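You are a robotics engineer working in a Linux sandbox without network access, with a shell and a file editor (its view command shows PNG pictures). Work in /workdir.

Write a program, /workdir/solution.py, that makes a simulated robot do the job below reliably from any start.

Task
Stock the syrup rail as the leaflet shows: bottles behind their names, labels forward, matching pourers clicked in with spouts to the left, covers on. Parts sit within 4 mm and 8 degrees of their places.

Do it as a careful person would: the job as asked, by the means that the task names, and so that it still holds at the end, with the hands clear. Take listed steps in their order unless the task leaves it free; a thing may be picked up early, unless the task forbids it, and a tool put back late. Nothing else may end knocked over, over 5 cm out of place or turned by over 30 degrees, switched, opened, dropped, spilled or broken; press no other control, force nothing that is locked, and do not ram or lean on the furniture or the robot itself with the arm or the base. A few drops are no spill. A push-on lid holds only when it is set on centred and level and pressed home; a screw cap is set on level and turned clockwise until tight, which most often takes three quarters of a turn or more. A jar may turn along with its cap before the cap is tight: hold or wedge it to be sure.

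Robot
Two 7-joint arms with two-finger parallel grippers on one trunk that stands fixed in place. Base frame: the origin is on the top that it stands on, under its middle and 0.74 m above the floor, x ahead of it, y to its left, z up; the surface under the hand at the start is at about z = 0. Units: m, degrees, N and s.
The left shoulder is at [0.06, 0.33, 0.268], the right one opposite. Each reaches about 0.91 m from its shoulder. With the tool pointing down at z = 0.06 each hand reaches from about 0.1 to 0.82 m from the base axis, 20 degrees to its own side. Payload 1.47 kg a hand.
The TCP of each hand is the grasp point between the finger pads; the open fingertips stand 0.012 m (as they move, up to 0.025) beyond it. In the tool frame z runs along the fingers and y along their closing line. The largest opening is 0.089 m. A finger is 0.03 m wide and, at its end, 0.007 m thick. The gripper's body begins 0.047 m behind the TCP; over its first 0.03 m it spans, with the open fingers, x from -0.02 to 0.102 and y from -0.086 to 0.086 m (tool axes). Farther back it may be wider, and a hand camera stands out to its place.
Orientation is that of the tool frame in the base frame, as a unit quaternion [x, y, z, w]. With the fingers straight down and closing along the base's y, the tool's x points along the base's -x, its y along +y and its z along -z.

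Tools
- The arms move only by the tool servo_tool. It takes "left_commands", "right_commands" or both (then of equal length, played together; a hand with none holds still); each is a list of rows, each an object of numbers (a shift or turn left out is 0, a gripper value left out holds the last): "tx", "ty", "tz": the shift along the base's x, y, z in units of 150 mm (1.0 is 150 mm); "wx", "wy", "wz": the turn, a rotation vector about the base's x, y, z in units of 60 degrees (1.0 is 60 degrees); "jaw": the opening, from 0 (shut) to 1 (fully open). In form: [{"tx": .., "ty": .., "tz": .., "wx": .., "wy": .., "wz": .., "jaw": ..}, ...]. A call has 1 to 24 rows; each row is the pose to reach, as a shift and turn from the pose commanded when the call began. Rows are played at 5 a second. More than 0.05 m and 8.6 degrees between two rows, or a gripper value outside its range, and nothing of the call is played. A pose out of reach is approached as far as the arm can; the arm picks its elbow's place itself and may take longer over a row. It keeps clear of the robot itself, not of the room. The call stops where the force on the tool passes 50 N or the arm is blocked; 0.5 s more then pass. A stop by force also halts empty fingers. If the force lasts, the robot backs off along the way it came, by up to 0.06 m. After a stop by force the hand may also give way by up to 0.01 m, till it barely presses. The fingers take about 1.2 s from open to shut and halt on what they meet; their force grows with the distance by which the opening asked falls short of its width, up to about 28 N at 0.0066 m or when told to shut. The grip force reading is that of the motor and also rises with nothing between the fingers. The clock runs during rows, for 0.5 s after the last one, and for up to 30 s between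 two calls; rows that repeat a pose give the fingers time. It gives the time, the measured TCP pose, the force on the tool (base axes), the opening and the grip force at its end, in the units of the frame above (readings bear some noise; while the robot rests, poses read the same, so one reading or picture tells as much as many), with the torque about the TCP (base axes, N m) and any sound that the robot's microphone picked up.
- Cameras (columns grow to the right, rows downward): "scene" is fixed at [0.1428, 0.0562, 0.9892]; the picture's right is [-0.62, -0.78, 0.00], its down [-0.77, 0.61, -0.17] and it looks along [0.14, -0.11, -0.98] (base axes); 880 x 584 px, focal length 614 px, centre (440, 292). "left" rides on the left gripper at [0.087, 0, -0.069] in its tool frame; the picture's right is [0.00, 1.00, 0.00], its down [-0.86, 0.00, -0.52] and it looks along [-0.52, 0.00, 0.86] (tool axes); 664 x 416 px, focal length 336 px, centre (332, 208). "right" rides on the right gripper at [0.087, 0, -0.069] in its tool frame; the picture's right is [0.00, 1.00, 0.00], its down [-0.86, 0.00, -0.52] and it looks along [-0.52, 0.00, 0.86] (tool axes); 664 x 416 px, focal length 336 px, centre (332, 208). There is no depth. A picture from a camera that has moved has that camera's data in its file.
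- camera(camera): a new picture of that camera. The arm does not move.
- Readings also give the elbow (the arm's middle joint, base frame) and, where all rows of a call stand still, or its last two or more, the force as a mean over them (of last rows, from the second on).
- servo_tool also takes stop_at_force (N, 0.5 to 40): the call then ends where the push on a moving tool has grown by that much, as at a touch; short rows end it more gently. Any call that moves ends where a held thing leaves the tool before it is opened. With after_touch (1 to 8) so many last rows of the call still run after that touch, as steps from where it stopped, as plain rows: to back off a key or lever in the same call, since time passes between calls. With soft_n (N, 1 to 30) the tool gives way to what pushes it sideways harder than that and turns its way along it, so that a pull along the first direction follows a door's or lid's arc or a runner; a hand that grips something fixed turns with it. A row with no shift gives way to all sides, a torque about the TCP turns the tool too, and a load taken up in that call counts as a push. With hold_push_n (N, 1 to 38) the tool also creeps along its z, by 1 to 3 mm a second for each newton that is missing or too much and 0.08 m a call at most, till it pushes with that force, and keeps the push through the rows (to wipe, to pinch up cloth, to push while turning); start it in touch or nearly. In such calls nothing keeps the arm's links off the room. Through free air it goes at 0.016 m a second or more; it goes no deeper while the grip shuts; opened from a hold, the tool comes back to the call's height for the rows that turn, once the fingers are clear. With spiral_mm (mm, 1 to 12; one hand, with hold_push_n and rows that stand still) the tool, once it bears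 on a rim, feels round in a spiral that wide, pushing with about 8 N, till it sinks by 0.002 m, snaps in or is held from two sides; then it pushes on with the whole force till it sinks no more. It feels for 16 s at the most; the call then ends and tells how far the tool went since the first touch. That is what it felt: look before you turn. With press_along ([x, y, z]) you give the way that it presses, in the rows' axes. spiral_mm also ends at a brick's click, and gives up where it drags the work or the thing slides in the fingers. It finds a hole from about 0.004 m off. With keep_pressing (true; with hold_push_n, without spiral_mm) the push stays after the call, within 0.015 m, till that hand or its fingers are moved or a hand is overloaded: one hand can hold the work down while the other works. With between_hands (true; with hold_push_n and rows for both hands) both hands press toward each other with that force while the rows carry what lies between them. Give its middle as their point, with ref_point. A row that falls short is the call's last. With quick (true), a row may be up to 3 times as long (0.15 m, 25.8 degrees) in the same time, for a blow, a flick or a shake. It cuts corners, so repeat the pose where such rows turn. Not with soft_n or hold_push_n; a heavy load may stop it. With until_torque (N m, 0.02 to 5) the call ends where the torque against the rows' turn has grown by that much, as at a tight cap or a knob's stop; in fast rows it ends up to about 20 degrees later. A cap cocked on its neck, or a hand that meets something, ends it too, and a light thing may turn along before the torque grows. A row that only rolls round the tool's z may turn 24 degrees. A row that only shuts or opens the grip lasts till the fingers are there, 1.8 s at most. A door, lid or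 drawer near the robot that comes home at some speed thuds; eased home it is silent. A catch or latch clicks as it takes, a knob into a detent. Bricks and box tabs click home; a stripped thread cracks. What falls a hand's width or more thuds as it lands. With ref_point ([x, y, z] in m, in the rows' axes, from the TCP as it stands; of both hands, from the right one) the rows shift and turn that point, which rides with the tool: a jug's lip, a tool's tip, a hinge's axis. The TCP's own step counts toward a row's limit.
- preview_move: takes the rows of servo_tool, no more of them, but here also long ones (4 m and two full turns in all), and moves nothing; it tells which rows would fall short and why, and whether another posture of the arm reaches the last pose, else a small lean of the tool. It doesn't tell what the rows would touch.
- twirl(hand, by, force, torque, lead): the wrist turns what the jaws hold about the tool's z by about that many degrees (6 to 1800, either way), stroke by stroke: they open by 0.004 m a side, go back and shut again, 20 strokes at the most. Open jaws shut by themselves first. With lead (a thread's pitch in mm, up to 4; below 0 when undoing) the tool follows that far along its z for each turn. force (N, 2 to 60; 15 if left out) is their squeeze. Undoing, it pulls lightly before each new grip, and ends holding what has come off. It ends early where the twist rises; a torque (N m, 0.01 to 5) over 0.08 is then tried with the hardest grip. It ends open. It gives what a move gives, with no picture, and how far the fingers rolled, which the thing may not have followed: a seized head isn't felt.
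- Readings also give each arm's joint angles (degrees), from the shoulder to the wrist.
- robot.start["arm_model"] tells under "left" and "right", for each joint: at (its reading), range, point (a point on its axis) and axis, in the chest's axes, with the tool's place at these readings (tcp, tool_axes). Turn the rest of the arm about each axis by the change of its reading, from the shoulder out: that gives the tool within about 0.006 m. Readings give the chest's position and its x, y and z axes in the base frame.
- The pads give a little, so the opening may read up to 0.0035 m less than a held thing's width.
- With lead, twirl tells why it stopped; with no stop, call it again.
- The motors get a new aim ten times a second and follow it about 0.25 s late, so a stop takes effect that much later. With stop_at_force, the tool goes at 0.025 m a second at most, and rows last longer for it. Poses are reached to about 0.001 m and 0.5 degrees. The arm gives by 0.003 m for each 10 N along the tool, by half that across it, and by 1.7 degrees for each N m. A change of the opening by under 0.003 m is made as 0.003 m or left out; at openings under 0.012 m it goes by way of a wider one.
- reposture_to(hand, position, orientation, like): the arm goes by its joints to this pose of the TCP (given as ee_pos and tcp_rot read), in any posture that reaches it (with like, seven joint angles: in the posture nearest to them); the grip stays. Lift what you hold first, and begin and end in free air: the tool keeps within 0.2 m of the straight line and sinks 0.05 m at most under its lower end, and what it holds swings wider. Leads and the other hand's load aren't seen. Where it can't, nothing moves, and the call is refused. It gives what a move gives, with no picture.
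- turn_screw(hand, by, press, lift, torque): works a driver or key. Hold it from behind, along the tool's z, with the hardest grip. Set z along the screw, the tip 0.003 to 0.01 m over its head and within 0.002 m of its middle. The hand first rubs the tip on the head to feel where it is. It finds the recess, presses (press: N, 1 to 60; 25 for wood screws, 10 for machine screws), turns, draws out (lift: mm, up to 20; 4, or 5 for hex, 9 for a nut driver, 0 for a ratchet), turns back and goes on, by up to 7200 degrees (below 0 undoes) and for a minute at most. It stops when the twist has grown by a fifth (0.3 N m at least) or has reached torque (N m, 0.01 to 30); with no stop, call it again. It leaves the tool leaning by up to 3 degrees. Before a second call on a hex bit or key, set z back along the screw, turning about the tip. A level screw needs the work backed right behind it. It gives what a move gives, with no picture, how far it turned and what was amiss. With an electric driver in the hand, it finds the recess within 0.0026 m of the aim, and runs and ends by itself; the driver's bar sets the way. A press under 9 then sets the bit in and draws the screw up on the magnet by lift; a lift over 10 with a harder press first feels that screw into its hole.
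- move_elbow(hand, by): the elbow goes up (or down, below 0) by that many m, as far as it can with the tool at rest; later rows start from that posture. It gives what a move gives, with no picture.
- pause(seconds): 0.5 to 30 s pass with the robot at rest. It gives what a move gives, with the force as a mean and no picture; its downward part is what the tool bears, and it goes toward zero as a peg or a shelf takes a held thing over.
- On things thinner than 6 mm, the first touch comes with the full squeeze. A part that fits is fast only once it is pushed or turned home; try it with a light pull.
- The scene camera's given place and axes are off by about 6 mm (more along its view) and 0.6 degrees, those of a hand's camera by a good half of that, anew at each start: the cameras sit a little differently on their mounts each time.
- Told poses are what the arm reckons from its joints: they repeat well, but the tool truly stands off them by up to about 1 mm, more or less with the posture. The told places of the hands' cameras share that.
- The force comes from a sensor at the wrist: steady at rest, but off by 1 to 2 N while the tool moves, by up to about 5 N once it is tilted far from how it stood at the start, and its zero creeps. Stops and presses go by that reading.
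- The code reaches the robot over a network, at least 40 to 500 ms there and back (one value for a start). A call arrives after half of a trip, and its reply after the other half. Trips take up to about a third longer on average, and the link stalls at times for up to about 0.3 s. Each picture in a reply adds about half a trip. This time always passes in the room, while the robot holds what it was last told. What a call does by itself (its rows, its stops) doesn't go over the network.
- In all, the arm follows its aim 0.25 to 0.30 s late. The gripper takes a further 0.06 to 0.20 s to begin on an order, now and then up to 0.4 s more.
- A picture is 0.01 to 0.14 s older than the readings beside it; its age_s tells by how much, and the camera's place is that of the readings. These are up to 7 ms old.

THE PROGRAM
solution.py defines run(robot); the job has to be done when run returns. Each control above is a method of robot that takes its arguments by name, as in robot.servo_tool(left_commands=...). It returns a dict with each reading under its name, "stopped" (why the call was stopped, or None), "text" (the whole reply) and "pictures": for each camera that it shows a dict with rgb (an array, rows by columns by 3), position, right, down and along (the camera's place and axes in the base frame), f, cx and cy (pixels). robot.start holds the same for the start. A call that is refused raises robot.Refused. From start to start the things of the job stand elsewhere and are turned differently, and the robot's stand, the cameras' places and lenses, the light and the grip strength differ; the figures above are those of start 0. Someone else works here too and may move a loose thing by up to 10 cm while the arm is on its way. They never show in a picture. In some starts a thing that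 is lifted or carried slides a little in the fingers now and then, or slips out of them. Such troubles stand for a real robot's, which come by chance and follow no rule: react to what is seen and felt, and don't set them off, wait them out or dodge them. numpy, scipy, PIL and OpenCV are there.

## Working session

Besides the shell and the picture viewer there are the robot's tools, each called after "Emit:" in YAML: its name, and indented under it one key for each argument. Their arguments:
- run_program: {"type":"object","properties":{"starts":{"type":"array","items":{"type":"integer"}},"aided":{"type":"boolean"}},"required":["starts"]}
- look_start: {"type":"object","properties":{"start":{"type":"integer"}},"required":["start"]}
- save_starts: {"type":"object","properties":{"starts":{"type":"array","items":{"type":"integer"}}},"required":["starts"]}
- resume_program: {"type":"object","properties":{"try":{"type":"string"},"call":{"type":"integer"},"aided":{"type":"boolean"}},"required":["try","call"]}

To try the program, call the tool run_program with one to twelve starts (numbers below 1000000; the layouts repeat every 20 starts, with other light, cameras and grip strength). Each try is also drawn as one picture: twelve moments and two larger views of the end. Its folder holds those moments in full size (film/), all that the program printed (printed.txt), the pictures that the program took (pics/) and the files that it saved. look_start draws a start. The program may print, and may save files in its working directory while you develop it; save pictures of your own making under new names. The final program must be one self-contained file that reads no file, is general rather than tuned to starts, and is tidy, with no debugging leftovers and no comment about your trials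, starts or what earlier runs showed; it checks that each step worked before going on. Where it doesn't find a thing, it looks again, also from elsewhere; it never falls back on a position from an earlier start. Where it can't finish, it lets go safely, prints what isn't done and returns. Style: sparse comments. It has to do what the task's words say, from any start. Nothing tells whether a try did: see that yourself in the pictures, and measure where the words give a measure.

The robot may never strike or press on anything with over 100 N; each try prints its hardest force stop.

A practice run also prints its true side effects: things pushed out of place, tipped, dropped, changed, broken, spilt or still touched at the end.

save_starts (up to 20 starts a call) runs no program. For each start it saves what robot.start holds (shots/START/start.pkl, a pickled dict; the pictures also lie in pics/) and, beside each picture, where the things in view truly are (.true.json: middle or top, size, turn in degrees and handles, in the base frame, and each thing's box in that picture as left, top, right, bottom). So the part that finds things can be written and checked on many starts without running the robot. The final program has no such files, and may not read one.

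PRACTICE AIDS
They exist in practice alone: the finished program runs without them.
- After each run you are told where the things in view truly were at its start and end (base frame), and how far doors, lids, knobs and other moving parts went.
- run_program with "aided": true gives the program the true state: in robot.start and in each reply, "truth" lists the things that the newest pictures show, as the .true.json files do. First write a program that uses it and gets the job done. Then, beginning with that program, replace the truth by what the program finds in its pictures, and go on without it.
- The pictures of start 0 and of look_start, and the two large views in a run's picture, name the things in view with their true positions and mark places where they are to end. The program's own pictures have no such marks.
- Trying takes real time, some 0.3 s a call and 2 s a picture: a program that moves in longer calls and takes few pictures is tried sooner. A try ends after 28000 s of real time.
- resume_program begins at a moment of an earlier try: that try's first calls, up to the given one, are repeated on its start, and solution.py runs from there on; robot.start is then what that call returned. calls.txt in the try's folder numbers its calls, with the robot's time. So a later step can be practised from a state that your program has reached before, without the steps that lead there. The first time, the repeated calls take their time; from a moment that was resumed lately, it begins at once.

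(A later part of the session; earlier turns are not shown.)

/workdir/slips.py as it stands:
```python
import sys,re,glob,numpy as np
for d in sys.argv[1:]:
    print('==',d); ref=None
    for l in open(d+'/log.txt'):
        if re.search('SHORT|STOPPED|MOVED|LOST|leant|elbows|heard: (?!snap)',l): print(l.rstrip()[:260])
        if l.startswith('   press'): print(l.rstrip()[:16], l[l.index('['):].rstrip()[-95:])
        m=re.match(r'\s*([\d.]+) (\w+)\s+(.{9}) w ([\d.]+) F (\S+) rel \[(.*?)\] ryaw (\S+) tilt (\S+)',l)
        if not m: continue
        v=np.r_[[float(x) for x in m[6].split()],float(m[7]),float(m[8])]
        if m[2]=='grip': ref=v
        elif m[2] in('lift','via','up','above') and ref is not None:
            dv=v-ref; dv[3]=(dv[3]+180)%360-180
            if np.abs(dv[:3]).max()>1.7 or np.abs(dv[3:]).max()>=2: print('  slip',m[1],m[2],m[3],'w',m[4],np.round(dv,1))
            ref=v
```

Emit:
run_program:
  starts: [28,43,9,11,25,20]
  aided: true

```text
start 28: the program crashed; ended at 361 s after 305 calls; force stops 0; side effects: none; picture: runs/011_start28/film.png
truly, at the start (base frame, m): small honey bottle middle [0.203, -0.147, 0.08], turned -50.0 degrees; dust cover middle [0.26, -0.365, 0.039], turned -90.0 degrees; small grenadine bottle middle [0.192, -0.235, 0.08], turned 142.0 degrees; dust cover middle [0.272, -0.301, 0.039], turned -90.0 degrees; small mint bottle middle [0.211, 0.02, 0.08], turned -75.0 degrees; dust cover middle [0.33, -0.365, 0.039], turned -90.0 degrees; small violet bottle middle [0.201, -0.063, 0.08], turned -140.0 degrees; dust cover middle [0.356, -0.305, 0.039], turned 163.0 degrees; yellow pourer middle [0.324, 0.13, 0.051], turned -20.0 degrees; red pourer middle [0.266, 0.13, 0.051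], turned 110.0 degrees; green pourer middle [0.382, 0.13, 0.051], turned -150.0 degrees; purple pourer middle [0.208, 0.13, 0.051], turned 40.0 degrees; syrup leaflet middle [0.575, -0.105, 0.133], turned -90.0 degrees; syrup rail middle [0.35, -0.105, 0.037], turned -90.0 degrees; pourer block middle [0.295, 0.13, 0.023], turned -90.0 degrees; black prep board middle [0.305, -0.105, 0.006], turned -90.0 degrees
truly, at the end (base frame, m): small honey bottle middle [0.35, 0.0, 0.088], turned -90.0 degrees; dust cover middle [0.26, -0.365, 0.039], turned -90.0 degrees; small grenadine bottle middle [0.349, -0.069, 0.088], turned -89.0 degrees; dust cover middle [0.272, -0.301, 0.039], turned -90.0 degrees; small mint bottle middle [0.349, -0.14, 0.088], turned -90.0 degrees; dust cover middle [0.33, -0.365, 0.039], turned -90.0 degrees; small violet bottle middle [0.35, -0.209, 0.088], turned -95.0 degrees; dust cover middle [0.356, -0.305, 0.039], turned 163.0 degrees; yellow pourer middle [0.35, 0.0, 0.173], turned -90.0 degrees; red pourer middle [0.349, -0.069, 0.173], turned -91.0 degrees; green pourer middle [0.349, -0.14, 0.173], turned -90.0 degrees; purple pourer middle [0.35, -0.209, 0.173], turned -90.0 degrees; syrup leaflet middle [0.575, -0.105, 0.133], turned -90.0 degrees; syrup rail middle [0.35, -0.105, 0.037], turned -90.0 degrees; black prep board middle [0.305, -0.105, 0.006], turned -90.0 degrees; pourer block middle [0.295, 0.13, 0.023], turned -90.0 degrees
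Traceback (most recent call last):
  File "solution.py", line 301, in run
    j.calibrate(R)
    ~~~~~~~~~~~^^^
  File "solution.py", line 199, in calibrate
    a.move([r[0]+dx,r[1],z],h,opening=.0888); pics.append(s.shot(a,'cal'))
    ~~~~~~^^^^^^^^^^^^^^^^^^^^^^^^^^^^^^^^^^
  File "solution.py", line 58, in move
    reply = self.read(self.robot.servo_tool(**{self.side + '_commands': rows}, **options))
                      ~~~~~~~~~~~~~~~~~~~~~^^^^^^^^^^^^^^^^^^^^^^^^^^^^^^^^^^^^^^^^^^^^^^
Refused: row 1 steps farther than a row can; nothing moved

start 43: the program crashed; ended at 437 s after 299 calls; force stops 0; side effects: none; picture: runs/011_start43/film.png
truly, at the start (base frame, m): small honey bottle middle [0.203, -0.147, 0.08], turned -50.0 degrees; dust cover middle [0.26, -0.365, 0.039], turned -90.0 degrees; small grenadine bottle middle [0.194, -0.232, 0.08], turned -139.0 degrees; dust cover middle [0.272, -0.301, 0.039], turned -90.0 degrees; small mint bottle middle [0.2, 0.04, 0.08], turned 14.0 degrees; dust cover middle [0.33, -0.365, 0.039], turned -90.0 degrees; small violet bottle middle [0.201, -0.063, 0.08], turned -140.0 degrees; dust cover middle [0.327, -0.293, 0.039], turned 36.0 degrees; yellow pourer middle [0.324, 0.13, 0.051], turned -20.0 degrees; red pourer middle [0.266, 0.13, 0.051], turned 110.0 degrees; green pourer middle [0.382, 0.13, 0.051], turned -150.0 degrees; purple pourer middle [0.208, 0.13, 0.051], turned 40.0 degrees; syrup leaflet middle [0.575, -0.105, 0.133], turned -90.0 degrees; syrup rail middle [0.35, -0.105, 0.037], turned -90.0 degrees; pourer block middle [0.295, 0.13, 0.023], turned -90.0 degrees; black prep board middle [0.305, -0.105, 0.006], turned -90.0 degrees
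truly, at the end (base frame, m): small honey bottle middle [0.35, 0.0, 0.088], turned -90.0 degrees; dust cover middle [0.26, -0.365, 0.039], turned -90.0 degrees; small grenadine bottle middle [0.351, -0.07, 0.088], turned -88.0 degrees; dust cover middle [0.272, -0.301, 0.039], turned -90.0 degrees; small mint bottle middle [0.351, -0.141, 0.088], turned -90.0 degrees; dust cover middle [0.33, -0.365, 0.039], turned -90.0 degrees; small violet bottle middle [0.35, -0.21, 0.088], turned -90.0 degrees; dust cover middle [0.327, -0.293, 0.039], turned 36.0 degrees; yellow pourer middle [0.35, 0.0, 0.173], turned -90.0 degrees; red pourer middle [0.351, -0.07, 0.173], turned -90.0 degrees; green pourer middle [0.351, -0.141, 0.173], turned -90.0 degrees; purple pourer middle [0.35, -0.21, 0.173], turned -90.0 degrees; syrup leaflet middle [0.575, -0.105, 0.133], turned -90.0 degrees; syrup rail middle [0.35, -0.105, 0.037], turned -90.0 degrees; black prep board middle [0.305, -0.105, 0.006], turned -90.0 degrees; pourer block middle [0.295, 0.13, 0.023], turned -90.0 degrees
Traceback (most recent call last):
  File "solution.py", line 301, in run
    j.calibrate(R)
    ~~~~~~~~~~~^^^
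  File "solution.py", line 199, in calibrate
    a.move([r[0]+dx,r[1],z],h,opening=.0888); pics.append(s.shot(a,'cal'))
    ~~~~~~^^^^^^^^^^^^^^^^^^^^^^^^^^^^^^^^^^
  File "solution.py", line 58, in move
    reply = self.read(self.robot.servo_tool(**{self.side + '_commands': rows}, **options))
                      ~~~~~~~~~~~~~~~~~~~~~^^^^^^^^^^^^^^^^^^^^^^^^^^^^^^^^^^^^^^^^^^^^^^
Refused: row 1 steps farther than a row can; nothing moved

start 9: the program crashed; ended at 337 s after 286 calls; force stops 0; side effects: none; picture: runs/011_start9/film.png
truly, at the start (base frame, m): small honey bottle middle [0.203, -0.147, 0.08], turned -50.0 degrees; dust cover middle [0.26, -0.365, 0.039], turned -90.0 degrees; small grenadine bottle middle [0.222, -0.233, 0.08], turned -177.0 degrees; dust cover middle [0.272, -0.301, 0.039], turned -90.0 degrees; small mint bottle middle [0.211, 0.02, 0.08], turned -75.0 degrees; dust cover middle [0.33, -0.365, 0.039], turned -90.0 degrees; small violet bottle middle [0.201, -0.063, 0.08], turned -140.0 degrees; dust cover middle [0.342, -0.301, 0.039], turned -90.0 degrees; yellow pourer middle [0.324, 0.13, 0.051], turned -20.0 degrees; red pourer middle [0.266, 0.13, 0.051], turned 110.0 degrees; green pourer middle [0.382, 0.13, 0.051], turned -150.0 degrees; purple pourer middle [0.208, 0.13, 0.051], turned 40.0 degrees; pourer block middle [0.295, 0.13, 0.023], turned -90.0 degrees; syrup rail middle [0.35, -0.105, 0.037], turned -90.0 degrees; syrup leaflet middle [0.575, -0.105, 0.133], turned -90.0 degrees; black prep board middle [0.305, -0.105, 0.006], turned -90.0 degrees
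truly, at the end (base frame, m): small honey bottle middle [0.349, 0.0, 0.088], turned -91.0 degrees; dust cover middle [0.26, -0.365, 0.039], turned -90.0 degrees; small grenadine bottle middle [0.349, -0.07, 0.088], turned -91.0 degrees; dust cover middle [0.272, -0.301, 0.039], turned -90.0 degrees; small mint bottle middle [0.35, -0.14, 0.088], turned -91.0 degrees; dust cover middle [0.33, -0.365, 0.039], turned -90.0 degrees; small violet bottle middle [0.351, -0.209, 0.088], turned -90.0 degrees; dust cover middle [0.342, -0.301, 0.039], turned -90.0 degrees; yellow pourer middle [0.349, 0.0, 0.173], turned -81.0 degrees; red pourer middle [0.349, -0.07, 0.173], turned -90.0 degrees; green pourer middle [0.35, -0.14, 0.173], turned -90.0 degrees; purple pourer middle [0.351, -0.209, 0.173], turned -81.0 degrees; syrup leaflet middle [0.575, -0.105, 0.133], turned -90.0 degrees; syrup rail middle [0.35, -0.105, 0.037], turned -90.0 degrees; black prep board middle [0.305, -0.105, 0.006], turned -90.0 degrees; pourer block middle [0.295, 0.13, 0.023], turned -90.0 degrees
Traceback (most recent call last):
  File "solution.py", line 301, in run
    j.calibrate(R)
    ~~~~~~~~~~~^^^
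  File "solution.py", line 199, in calibrate
    a.move([r[0]+dx,r[1],z],h,opening=.0888); pics.append(s.shot(a,'cal'))
    ~~~~~~^^^^^^^^^^^^^^^^^^^^^^^^^^^^^^^^^^
  File "solution.py", line 58, in move
    reply = self.read(self.robot.servo_tool(**{self.side + '_commands': rows}, **options))
                      ~~~~~~~~~~~~~~~~~~~~~^^^^^^^^^^^^^^^^^^^^^^^^^^^^^^^^^^^^^^^^^^^^^^
Refused: row 1 steps farther than a row can; nothing moved

start 11: the program ran to its end; ended at 91 s after 63 calls; force stops 0; side effects: none; picture: runs/011_start11/film.png
truly, at the start (base frame, m): small honey bottle middle [0.203, -0.147, 0.08], turned -50.0 degrees; dust cover middle [0.271, -0.375, 0.039], turned -179.0 degrees; small grenadine bottle middle [0.211, -0.23, 0.08], turned -115.0 degrees; dust cover middle [0.255, -0.315, 0.039], turned -25.0 degrees; small mint bottle middle [0.211, 0.02, 0.08], turned -75.0 degrees; dust cover middle [0.33, -0.365, 0.039], turned -90.0 degrees; small violet bottle middle [0.201, -0.063, 0.08], turned -140.0 degrees; dust cover middle [0.342, -0.301, 0.039], turned -90.0 degrees; yellow pourer middle [0.324, 0.13, 0.051], turned -20.0 degrees; red pourer middle [0.266, 0.13, 0.051], turned 110.0 degrees; green pourer middle [0.382, 0.13, 0.051], turned -150.0 degrees; purple pourer middle [0.208, 0.13, 0.051], turned 40.0 degrees; syrup leaflet middle [0.575, -0.105, 0.133], turned -90.0 degrees; syrup rail middle [0.35, -0.105, 0.037], turned -90.0 degrees; pourer block middle [0.295, 0.13, 0.023], turned -90.0 degrees; black prep board middle [0.305, -0.105, 0.006], turned -90.0 degrees
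truly, at the end (base frame, m): small honey bottle middle [0.35, 0.0, 0.088], turned -90.0 degrees; dust cover middle [0.271, -0.375, 0.039], turned -179.0 degrees; small grenadine bottle middle [0.211, -0.23, 0.08], turned -115.0 degrees; dust cover middle [0.255, -0.315, 0.039], turned -25.0 degrees; small mint bottle middle [0.211, 0.02, 0.08], turned -75.0 degrees; dust cover middle [0.33, -0.365, 0.039], turned -90.0 degrees; small violet bottle middle [0.201, -0.063, 0.08], turned -140.0 degrees; dust cover middle [0.342, -0.301, 0.039], turned -90.0 degrees; yellow pourer middle [0.324, 0.13, 0.051], turned -20.0 degrees; red pourer middle [0.266, 0.13, 0.051], turned 110.0 degrees; green pourer middle [0.382, 0.13, 0.051], turned -150.0 degrees; purple pourer middle [0.208, 0.13, 0.051], turned 40.0 degrees; syrup rail middle [0.35, -0.105, 0.037], turned -90.0 degrees; black prep board middle [0.305, -0.105, 0.006], turned -90.0 degrees; syrup leaflet middle [0.575, -0.105, 0.133], turned -90.0 degrees; pourer block middle [0.295, 0.13, 0.023], turned -90.0 degrees

start 25: the program ran to its end; ended at 77 s after 63 calls; force stops 0; side effects: none; picture: runs/011_start25/film.png
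truly, at the start (base frame, m): small honey bottle middle [0.203, -0.147, 0.08], turned -50.0 degrees; dust cover middle [0.26, -0.365, 0.039], turned -90.0 degrees; small grenadine bottle middle [0.211, -0.23, 0.08], turned -115.0 degrees; dust cover middle [0.285, -0.304, 0.039], turned 164.0 degrees; small mint bottle middle [0.211, 0.02, 0.08], turned -75.0 degrees; dust cover middle [0.33, -0.365, 0.039], turned -90.0 degrees; small violet bottle middle [0.201, -0.063, 0.08], turned -140.0 degrees; dust cover middle [0.356, -0.305, 0.039], turned 120.0 degrees; yellow pourer middle [0.324, 0.13, 0.051], turned -20.0 degrees; red pourer middle [0.266, 0.13, 0.051], turned 110.0 degrees; green pourer middle [0.382, 0.13, 0.051], turned -150.0 degrees; purple pourer middle [0.208, 0.13, 0.051], turned 40.0 degrees; syrup leaflet middle [0.575, -0.105, 0.133], turned -90.0 degrees; syrup rail middle [0.35, -0.105, 0.037], turned -90.0 degrees; pourer block middle [0.295, 0.13, 0.023], turned -90.0 degrees; black prep board middle [0.305, -0.105, 0.006], turned -90.0 degrees
truly, at the end (base frame, m): small honey bottle middle [0.35, 0.0, 0.088], turned -90.0 degrees; dust cover middle [0.26, -0.365, 0.039], turned -90.0 degrees; small grenadine bottle middle [0.211, -0.23, 0.08], turned -115.0 degrees; dust cover middle [0.285, -0.304, 0.039], turned 164.0 degrees; small mint bottle middle [0.211, 0.02, 0.08], turned -75.0 degrees; dust cover middle [0.33, -0.365, 0.039], turned -90.0 degrees; small violet bottle middle [0.201, -0.063, 0.08], turned -140.0 degrees; dust cover middle [0.356, -0.305, 0.039], turned 120.0 degrees; yellow pourer middle [0.324, 0.13, 0.051], turned -20.0 degrees; red pourer middle [0.266, 0.13, 0.051], turned 110.0 degrees; green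 pourer middle [0.382, 0.13, 0.051], turned -150.0 degrees; purple pourer middle [0.208, 0.13, 0.051], turned 40.0 degrees; syrup rail middle [0.35, -0.105, 0.037], turned -90.0 degrees; black prep board middle [0.305, -0.105, 0.006], turned -90.0 degrees; syrup leaflet middle [0.575, -0.105, 0.133], turned -90.0 degrees; pourer block middle [0.295, 0.13, 0.023], turned -90.0 degrees

start 20: the program ran to its end; ended at 388 s after 321 calls; force stops 0; side effects: none; picture: runs/011_start20/film.png
truly, at the start (base frame, m): small honey bottle middle [0.253, -0.097, 0.08], turned -50.0 degrees; dust cover middle [0.31, -0.315, 0.039], turned -90.0 degrees; small grenadine bottle middle [0.261, -0.18, 0.08], turned -115.0 degrees; dust cover middle [0.322, -0.251, 0.039], turned -90.0 degrees; small mint bottle middle [0.261, 0.07, 0.08], turned -75.0 degrees; dust cover middle [0.369, -0.332, 0.039], turned -142.0 degrees; small violet bottle middle [0.251, -0.013, 0.08], turned -140.0 degrees; dust cover middle [0.392, -0.251, 0.039], turned -90.0 degrees; yellow pourer middle [0.374, 0.18, 0.051], turned -20.0 degrees; red pourer middle [0.316, 0.18, 0.051], turned 110.0 degrees; green pourer middle [0.432, 0.18, 0.051], turned -150.0 degrees; purple pourer middle [0.258, 0.18, 0.051], turned 40.0 degrees; syrup rail middle [0.4, -0.055, 0.037], turned -90.0 degrees; pourer block middle [0.345, 0.18, 0.023], turned -90.0 degrees; black prep board middle [0.355, -0.055, 0.006], turned -90.0 degrees; syrup leaflet middle [0.625, -0.055, 0.133], turned -90.0 degrees
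truly, at the end (base frame, m): small honey bottle middle [0.401, 0.05, 0.088], turned -90.0 degrees; dust cover middle [0.31, -0.315, 0.039], turned -90.0 degrees; small grenadine bottle middle [0.399, -0.02, 0.088], turned -90.0 degrees; dust cover middle [0.322, -0.251, 0.039], turned -90.0 degrees; small mint bottle middle [0.399, -0.091, 0.088], turned -90.0 degrees; dust cover middle [0.369, -0.332, 0.039], turned -142.0 degrees; small violet bottle middle [0.4, -0.16, 0.088], turned -90.0 degrees; dust cover middle [0.392, -0.251, 0.039], turned -90.0 degrees; yellow pourer middle [0.401, 0.05, 0.173], turned -90.0 degrees; red pourer middle [0.399, -0.02, 0.173], turned -90.0 degrees; green pourer middle [0.399, -0.091, 0.173], turned -90.0 degrees; purple pourer middle [0.4, -0.16, 0.173], turned -90.0 degrees; syrup leaflet middle [0.625, -0.055, 0.133], turned -90.0 degrees; pourer block middle [0.345, 0.18, 0.023], turned -90.0 degrees; syrup rail middle [0.4, -0.055, 0.037], turned -90.0 degrees
```

```bash
cd /workdir; python3 slips.py runs/011_* | cut -c1-220 | grep -v "   press"; grep -h park runs/011*/log.txt | grep -E "back|\] [0-9.]+$"; grep -h "   press" runs/011*/log.txt | sed -E 's/.*\(([0-9]+), [0-9.]+\), \(([0-9]+), [0-9.]+\)\].*/\1-\2/' | xargs
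```

```text
== runs/011_start11
SHORT [ 0.2104 -0.2307  0.193 ] -185.0 [ 0.21   -0.2304  0.2096] ['left hand out of reach, approached as far as the arm can: row 5 (row 5: the arm would meet the other arm; short by 0.002 m and 7.0 degrees)'] ['right_gra
SHORT [ 0.2104 -0.2307  0.151 ] -139.5047109516738 [ 0.2101 -0.2304  0.2097] ['left hand out of reach, approached as far as the arm can: row 1 (row 1: the arm would meet the other arm; short by 0.01 m and 0.0 degrees)'] 
  slip 82.9 lift grenadine w 0.0 [0.1 1.  8.4 0.  0. ]
  slip 88.0 via grenadine w 0.0 [ 1.197e+02 -1.265e+02  1.000e-01  2.000e+01  0.000e+00]
  slip 90.0 above grenadine w 0.0 [65.4 23.7 -0.1  0.   0. ]
LOST
elbows [np.float64(0.335), np.float64(0.333)]
== runs/011_start20
STOPPED stopped in row 2 (right hand): the arm was blocked (forearm on something outside); the commanded pose is now the measured one
STOPPED stopped in row 2 (right hand): the arm was blocked (forearm on something outside); the commanded pose is now the measured one
STOPPED stopped in row 2 (right hand): the arm was blocked (forearm on something outside); the commanded pose is now the measured one
STOPPED stopped in row 2 (right hand): the arm was blocked (forearm on something outside); the commanded pose is now the measured one
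STOPPED stopped in row 2 (right hand): the arm was blocked (forearm on something outside); the commanded pose is now the measured one
STOPPED stopped in row 2 (right hand): the arm was blocked; the commanded pose is now the measured one
 378.4 hover    dust cove w 0.0699 F -0.5 rel [-80.  -49.6 296.5] ryaw -143 tilt 0 [0.369, -0.332, 0.039] ['the right forearm leant on something, up to 46 N', 'hardest press of base, trunk or arm so far: 47 N', 'stops so
STOPPED stopped in row 2 (right hand): the arm was blocked (forearm on something outside); the commanded pose is now the measured one
STOPPED stopped in row 2 (right hand): the arm was blocked (forearm on something outside); the commanded pose is now the measured one
 380.6 hover    dust cove w 0.046 F -0.6 rel [-77.7 -54.  293. ] ryaw -143 tilt 0 [0.369, -0.332, 0.039] ['the right forearm leant on something, up to 43 N', 'hardest press of base, trunk or arm so far: 47 N', 'stops so 
STOPPED stopped in row 2 (right hand): the arm was blocked (forearm on something outside); the commanded pose is now the measured one
 381.9 around   dust cove w 0.046 F -0.5 rel [-76.2 -54.4 288.7] ryaw -143 tilt 0 [0.369, -0.332, 0.039] ['the right forearm leant on something, up to 50 N', 'hardest press of base, trunk or arm so far: 48 N', 'stops so 
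 383.8 grip     dust cove w 0.0 F -1.0 rel [-76.5 -54.7 288.7] ryaw -143 tilt 0 [0.369, -0.332, 0.039] ['the right forearm leant on something, up to 13 N', 'hardest press of base, trunk or arm so far: 48 N', 'stops so fa
STOPPED stopped in row 2 (right hand): the arm was blocked (forearm on something outside); the commanded pose is now the measured one
 384.8 lift     dust cove w 0.0 F -0.8 rel [-76.3 -54.  288.3] ryaw -143 tilt 0 [0.369, -0.332, 0.039] ['the right forearm leant on something, up to 20 N', 'hardest press of base, trunk or arm so far: 48 N', 'stops so fa
STOPPED stopped in row 2 (right hand): the arm was blocked (forearm on something outside); the commanded pose is now the measured one
 386.0 up       dust cove w 0.0 F -0.3 rel [-75.4 -54.7 287.9] ryaw -142 tilt 0 [0.369, -0.332, 0.039] ['the right forearm leant on something, up to 35 N', 'hardest press of base, trunk or arm so far: 48 N', 'stops so fa
STOPPED stopped in row 2 (right hand): the arm was blocked; the commanded pose is now the measured one
 387.0 above    dust cove w 0.0 F -0.7 rel [-76.  -53.6 287.4] ryaw -143 tilt 0 [0.369, -0.332, 0.039] ['the right forearm leant on something, up to 48 N', 'hardest press of base, trunk or arm so far: 48 N', 'stops so fa
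LOST
elbows [np.float64(0.5299), np.float64(0.3501)]
== runs/011_start25
SHORT [ 0.2109 -0.2295  0.193 ] -185.0 [ 0.2105 -0.229   0.2079] ['left hand out of reach, approached as far as the arm can: row 5 (row 5: the arm would meet the other arm; short by 0.002 m and 4.0 degrees)'] ['right_gra
SHORT [ 0.2109 -0.2295  0.151 ] -141.97127820342354 [ 0.2106 -0.2289  0.2082] ['left hand out of reach, approached as far as the arm can: row 1 (row 1: the arm would meet the other arm; short by 0.01 m and 0.0 degrees)']
  slip 70.2 lift grenadine w 0.0 [ 0.6 -1.1  9.9  0.   0. ]
  slip 74.6 via grenadine w 0.0 [ 120.7 -124.3   -1.2   18.     0. ]
  slip 76.4 above grenadine w 0.0 [64.3 24.3  0.9  0.   0. ]
LOST
elbows [np.float64(0.3321), np.float64(0.334)]
== runs/011_start28
  slip 157.1 via violet bo w 0.0267 [-0.9  0.1  1.1 -5.   0. ]
  slip 237.5 via red poure w 0.0265 [-0.3 -0.7  2.1  0.   0. ]
elbows [np.float64(0.525), np.float64(0.3879)]
== runs/011_start43
elbows [np.float64(0.5292), np.float64(0.3899)]
== runs/011_start9
  slip 178.6 via yellow po w 0.0268 [ 0.5 -0.4  0.1  6.   0. ]
  slip 304.5 up purple po w 0.0268 [ 0.2  0.  -0.5  7.   0. ]
  slip 308.9 via purple po w 0.0264 [0.5 0.8 0.9 2.  0. ]
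elbows [np.float64(0.5251), np.float64(0.3891)]
park right [-41.5  -0.8  35.1  94.4   0.3  86.2  -6.4] [ 88.8   2.9 -96.9  93.9   2.8  86.6  -8.2] 11.4
park right [-4.1 -0.6 -1.9 94.2 -0.2 86.2 -5.7] [ 91.1   3.1 -99.4  94.1   3.   86.5  -8.4] 10.6
park back [ 81.1  -1.8 -88.7  98.6   3.1  87.9  -7.5] stopped (right hand): the arm was blocked (forearm on something outside); the commanded pose is now the measured one
park right [-31.4  -0.7  25.   94.3   0.3  86.2  -6.5] [ 90.8   2.9 -98.9  94.1   2.8  86.5  -8.4] 10.6
park right [-31.8  -0.4  25.7  94.    0.1  86.4  -5.9] [ 91.5   2.9 -99.7  94.1   3.   86.6  -8.5] 10.6
park back [ 40.3 -16.  -45.2 109.9   2.7  89.5  -5.3] stopped (right hand): the arm was blocked; the commanded pose is now the measured one
park right [-40.9  -0.6  34.6  94.1   0.4  86.5  -6.5] [  94.8    3.1 -103.    94.3    2.9   86.2   -8.4] 11.7
park back [ 43.  -15.8 -47.8 110.2   2.7  89.3  -5.7] stopped (right hand): the arm was blocked (forearm on something outside); the commanded pose is now the measured one
park right [-25.1  -0.6  18.8  94.2   0.2  86.4  -6.3] [ 90.8   2.8 -98.8  94.    2.7  86.5  -8.3] 10.3
park back [ 36.7 -17.6 -41.7 111.2   2.9  89.8  -5.5] stopped (right hand): the arm was blocked; the commanded pose is now the measured one
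15-15 30-31 31-31 22-22 20-21 19-19 26-26 26-27 17-18 20-20 31-32 17-17 27-30 26-28 13-14 17-19
```

```bash
cd /workdir; ls; ls runs src v | head -100; cat src/a_motion.py
```

```text
base0.py
cal0.py
ds.py
lib0.py
m1.py
mount0.npy
pics
runs
shots
slips.py
solution.py
src
start0
truth_all.txt
v
vis0.py
runs:
002_start1
003_start0
004_start0
005_start3
006_start3
007_start13
008_start3
008_start8
009_start1
009_start2
009_start8
010_start1
011_start11
011_start20
011_start25
011_start28
011_start43
011_start9

src:
a_aided.py
a_motion.py

v:
a.png
leaf.png
sc0.png
sc1.png
sc2.png
sc3.png
sc4.png
import numpy as np, cv2, pickle
from scipy.optimize import least_squares
from scipy.spatial.transform import Rotation
OUT=open('log.txt','w')
import builtins
def print(*a): builtins.print(*a,file=OUT,flush=True)
np.set_printoptions(suppress=True,precision=4,linewidth=200)
FULL_OPENING = 0.0888
SHOULDER = {'left': np.array([0.06, 0.33]), 'right': np.array([0.06, -0.33])}
def wrap(a): return (a + 180.0) % 360.0 - 180.0
def unit(a): return np.array([np.cos(np.radians(a)), np.sin(np.radians(a)), 0.0])
def bearing(v): return float(np.degrees(np.arctan2(v[1], v[0])))
def tool_axes(heading, tilt=0.0):
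    x, z = unit(heading), np.array([0.0, 0.0, -1.0])
    return np.column_stack([x, np.cross(z, x), z]) @ Rotation.from_euler('y', -tilt, degrees=True).as_matrix()

class Arm:
    def __init__(self, robot, side):
        self.robot, self.side = robot, side
        self.sign = 1 if side == 'left' else -1
        self.read(robot.start)
        self.resync()
    def read(self, reply):
        s = self.side
        self.reply = reply
        self.pos = np.array(reply[s + '_ee_pos'], float)
        self.axes = Rotation.from_quat(reply[s + '_tcp_rot']).as_matrix()
        self.joints = np.array(reply[s + '_joint angles'], float)
        self.width = reply[s + '_grip_width']
        self.elbow=np.array(reply[s+'_elbow']); self.far=max(getattr(self,'far',0),abs(self.elbow[1]))
        self.force = np.array(reply[s + '_force'], float)
        return reply
    def resync(self):
        self.aim, self.aim_axes = self.pos.copy(), self.axes.copy()
        heading = bearing(self.axes[:, 1]) + 90
        near = self.outward(self.pos) + self.sign * self.joints[6]
        self.heading = near + wrap(heading - near)
        self.tilt = float(np.degrees(np.arctan2(-self.axes[:, 2] @ unit(heading), -self.axes[2, 2])))
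    def outward(self, p): return bearing(np.asarray(p)[:2] - SHOULDER[self.side])
    def twist(self, p, heading): return wrap(heading - self.outward(p))
    def row(self, p, axes):
        shift = (p - self.aim) / 0.15
        turn = Rotation.from_matrix(axes @ self.aim_axes.T).as_rotvec(degrees=True) / 60
        return dict(zip(('tx', 'ty', 'tz', 'wx', 'wy', 'wz'), map(float, [*shift, *turn])))
    def move(self, p, heading=None, tilt=0.0, opening=None, step=0.04, turn=8.0, pressing=False, **options):
        p = np.array(p, float)
        heading = self.heading if heading is None else self.outward(p) + self.twist(p, heading)
        a, b = np.r_[self.aim, self.heading, self.tilt], np.r_[p, heading, tilt]
        n = max(1, int(np.ceil(max(np.linalg.norm((b - a)[:3]) / step, np.linalg.norm((b - a)[3:]) / turn))))
        shares = np.arange(1, n + 1) / n
        if n > 2 and not options:
            shares = np.r_[0.4 / n, (np.arange(1, n + 1) - 0.0) [:-1] / n, 1 - 0.4 / n, 1]
        for i in range(0, len(shares), 22):
            part = [a + (b - a) * s for s in shares[i:i + 22]]
            rows = [self.row(q[:3], tool_axes(q[3], q[4])) for q in part]
            if opening is not None:
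                rows = [dict(r, jaw=opening / FULL_OPENING) for r in rows]
            reply = self.read(self.robot.servo_tool(**{self.side + '_commands': rows}, **options))
            if reply['stopped'] or not pressing and np.linalg.norm(self.pos-part[-1][:3])>.004:
                if not reply['stopped']: print('SHORT',p,heading,self.pos,[l for l in reply['text'].split('\n') if 'short' in l],list(reply)[17:])
                elif 'as much as' not in reply['stopped']: print('STOPPED',reply['stopped'])
                self.resync()
                return reply
            self.aim, self.heading, self.tilt = part[-1][:3], part[-1][3], part[-1][4]
            self.aim_axes = tool_axes(self.heading, self.tilt)
        return reply
    def jaws(self, opening):
        return self.read(self.robot.servo_tool(**{self.side + '_commands': [{'jaw': opening / FULL_OPENING}]}))
    def preview(self, p, heading):
        heading = self.outward(p) + self.twist(p, heading)
        a, b = np.r_[self.aim, self.heading, self.tilt], np.r_[p, heading, 0]
        rows = [self.row(q[:3], tool_axes(q[3], q[4])) for q in [a + (b - a) * s for s in (.5,1)]]
        return self.robot.preview_move(**{self.side + '_commands': rows})

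def hand_spheres(opening):
    w = opening / 2
    s = [(0, 0, -0.09, 0.045), (0.087, 0, -0.069, 0.023)]
    for k in (-1, 1):
        s += [(0, k * (w + 0.015), -0.028, 0.018), (0, k * (w + 0.024), -0.06, 0.02)]
        for x in (-0.009, 0.009):
            s += [(x, k * (w + 0.003), 0.018, 0.007), (x, k * (w + 0.006), -0.005, 0.009)]
    return np.array(s)
def clearance(p, heading, opening, posts):
    s = hand_spheres(opening)
    c = np.asarray(p) + s[:, :3] @ tool_axes(heading).T
    posts = np.array(posts)
    side = np.linalg.norm(c[:, None, :2] - posts[None, :, :2], axis=2) - posts[:, 2]
    over = c[:, 2:] - posts[:, 3]
    gap = np.where((side > 0) | (over > 0), np.hypot(np.maximum(side, 0), np.maximum(over, 0)), np.maximum(side, over))
    return float((gap - s[:, 3:]).min())
```

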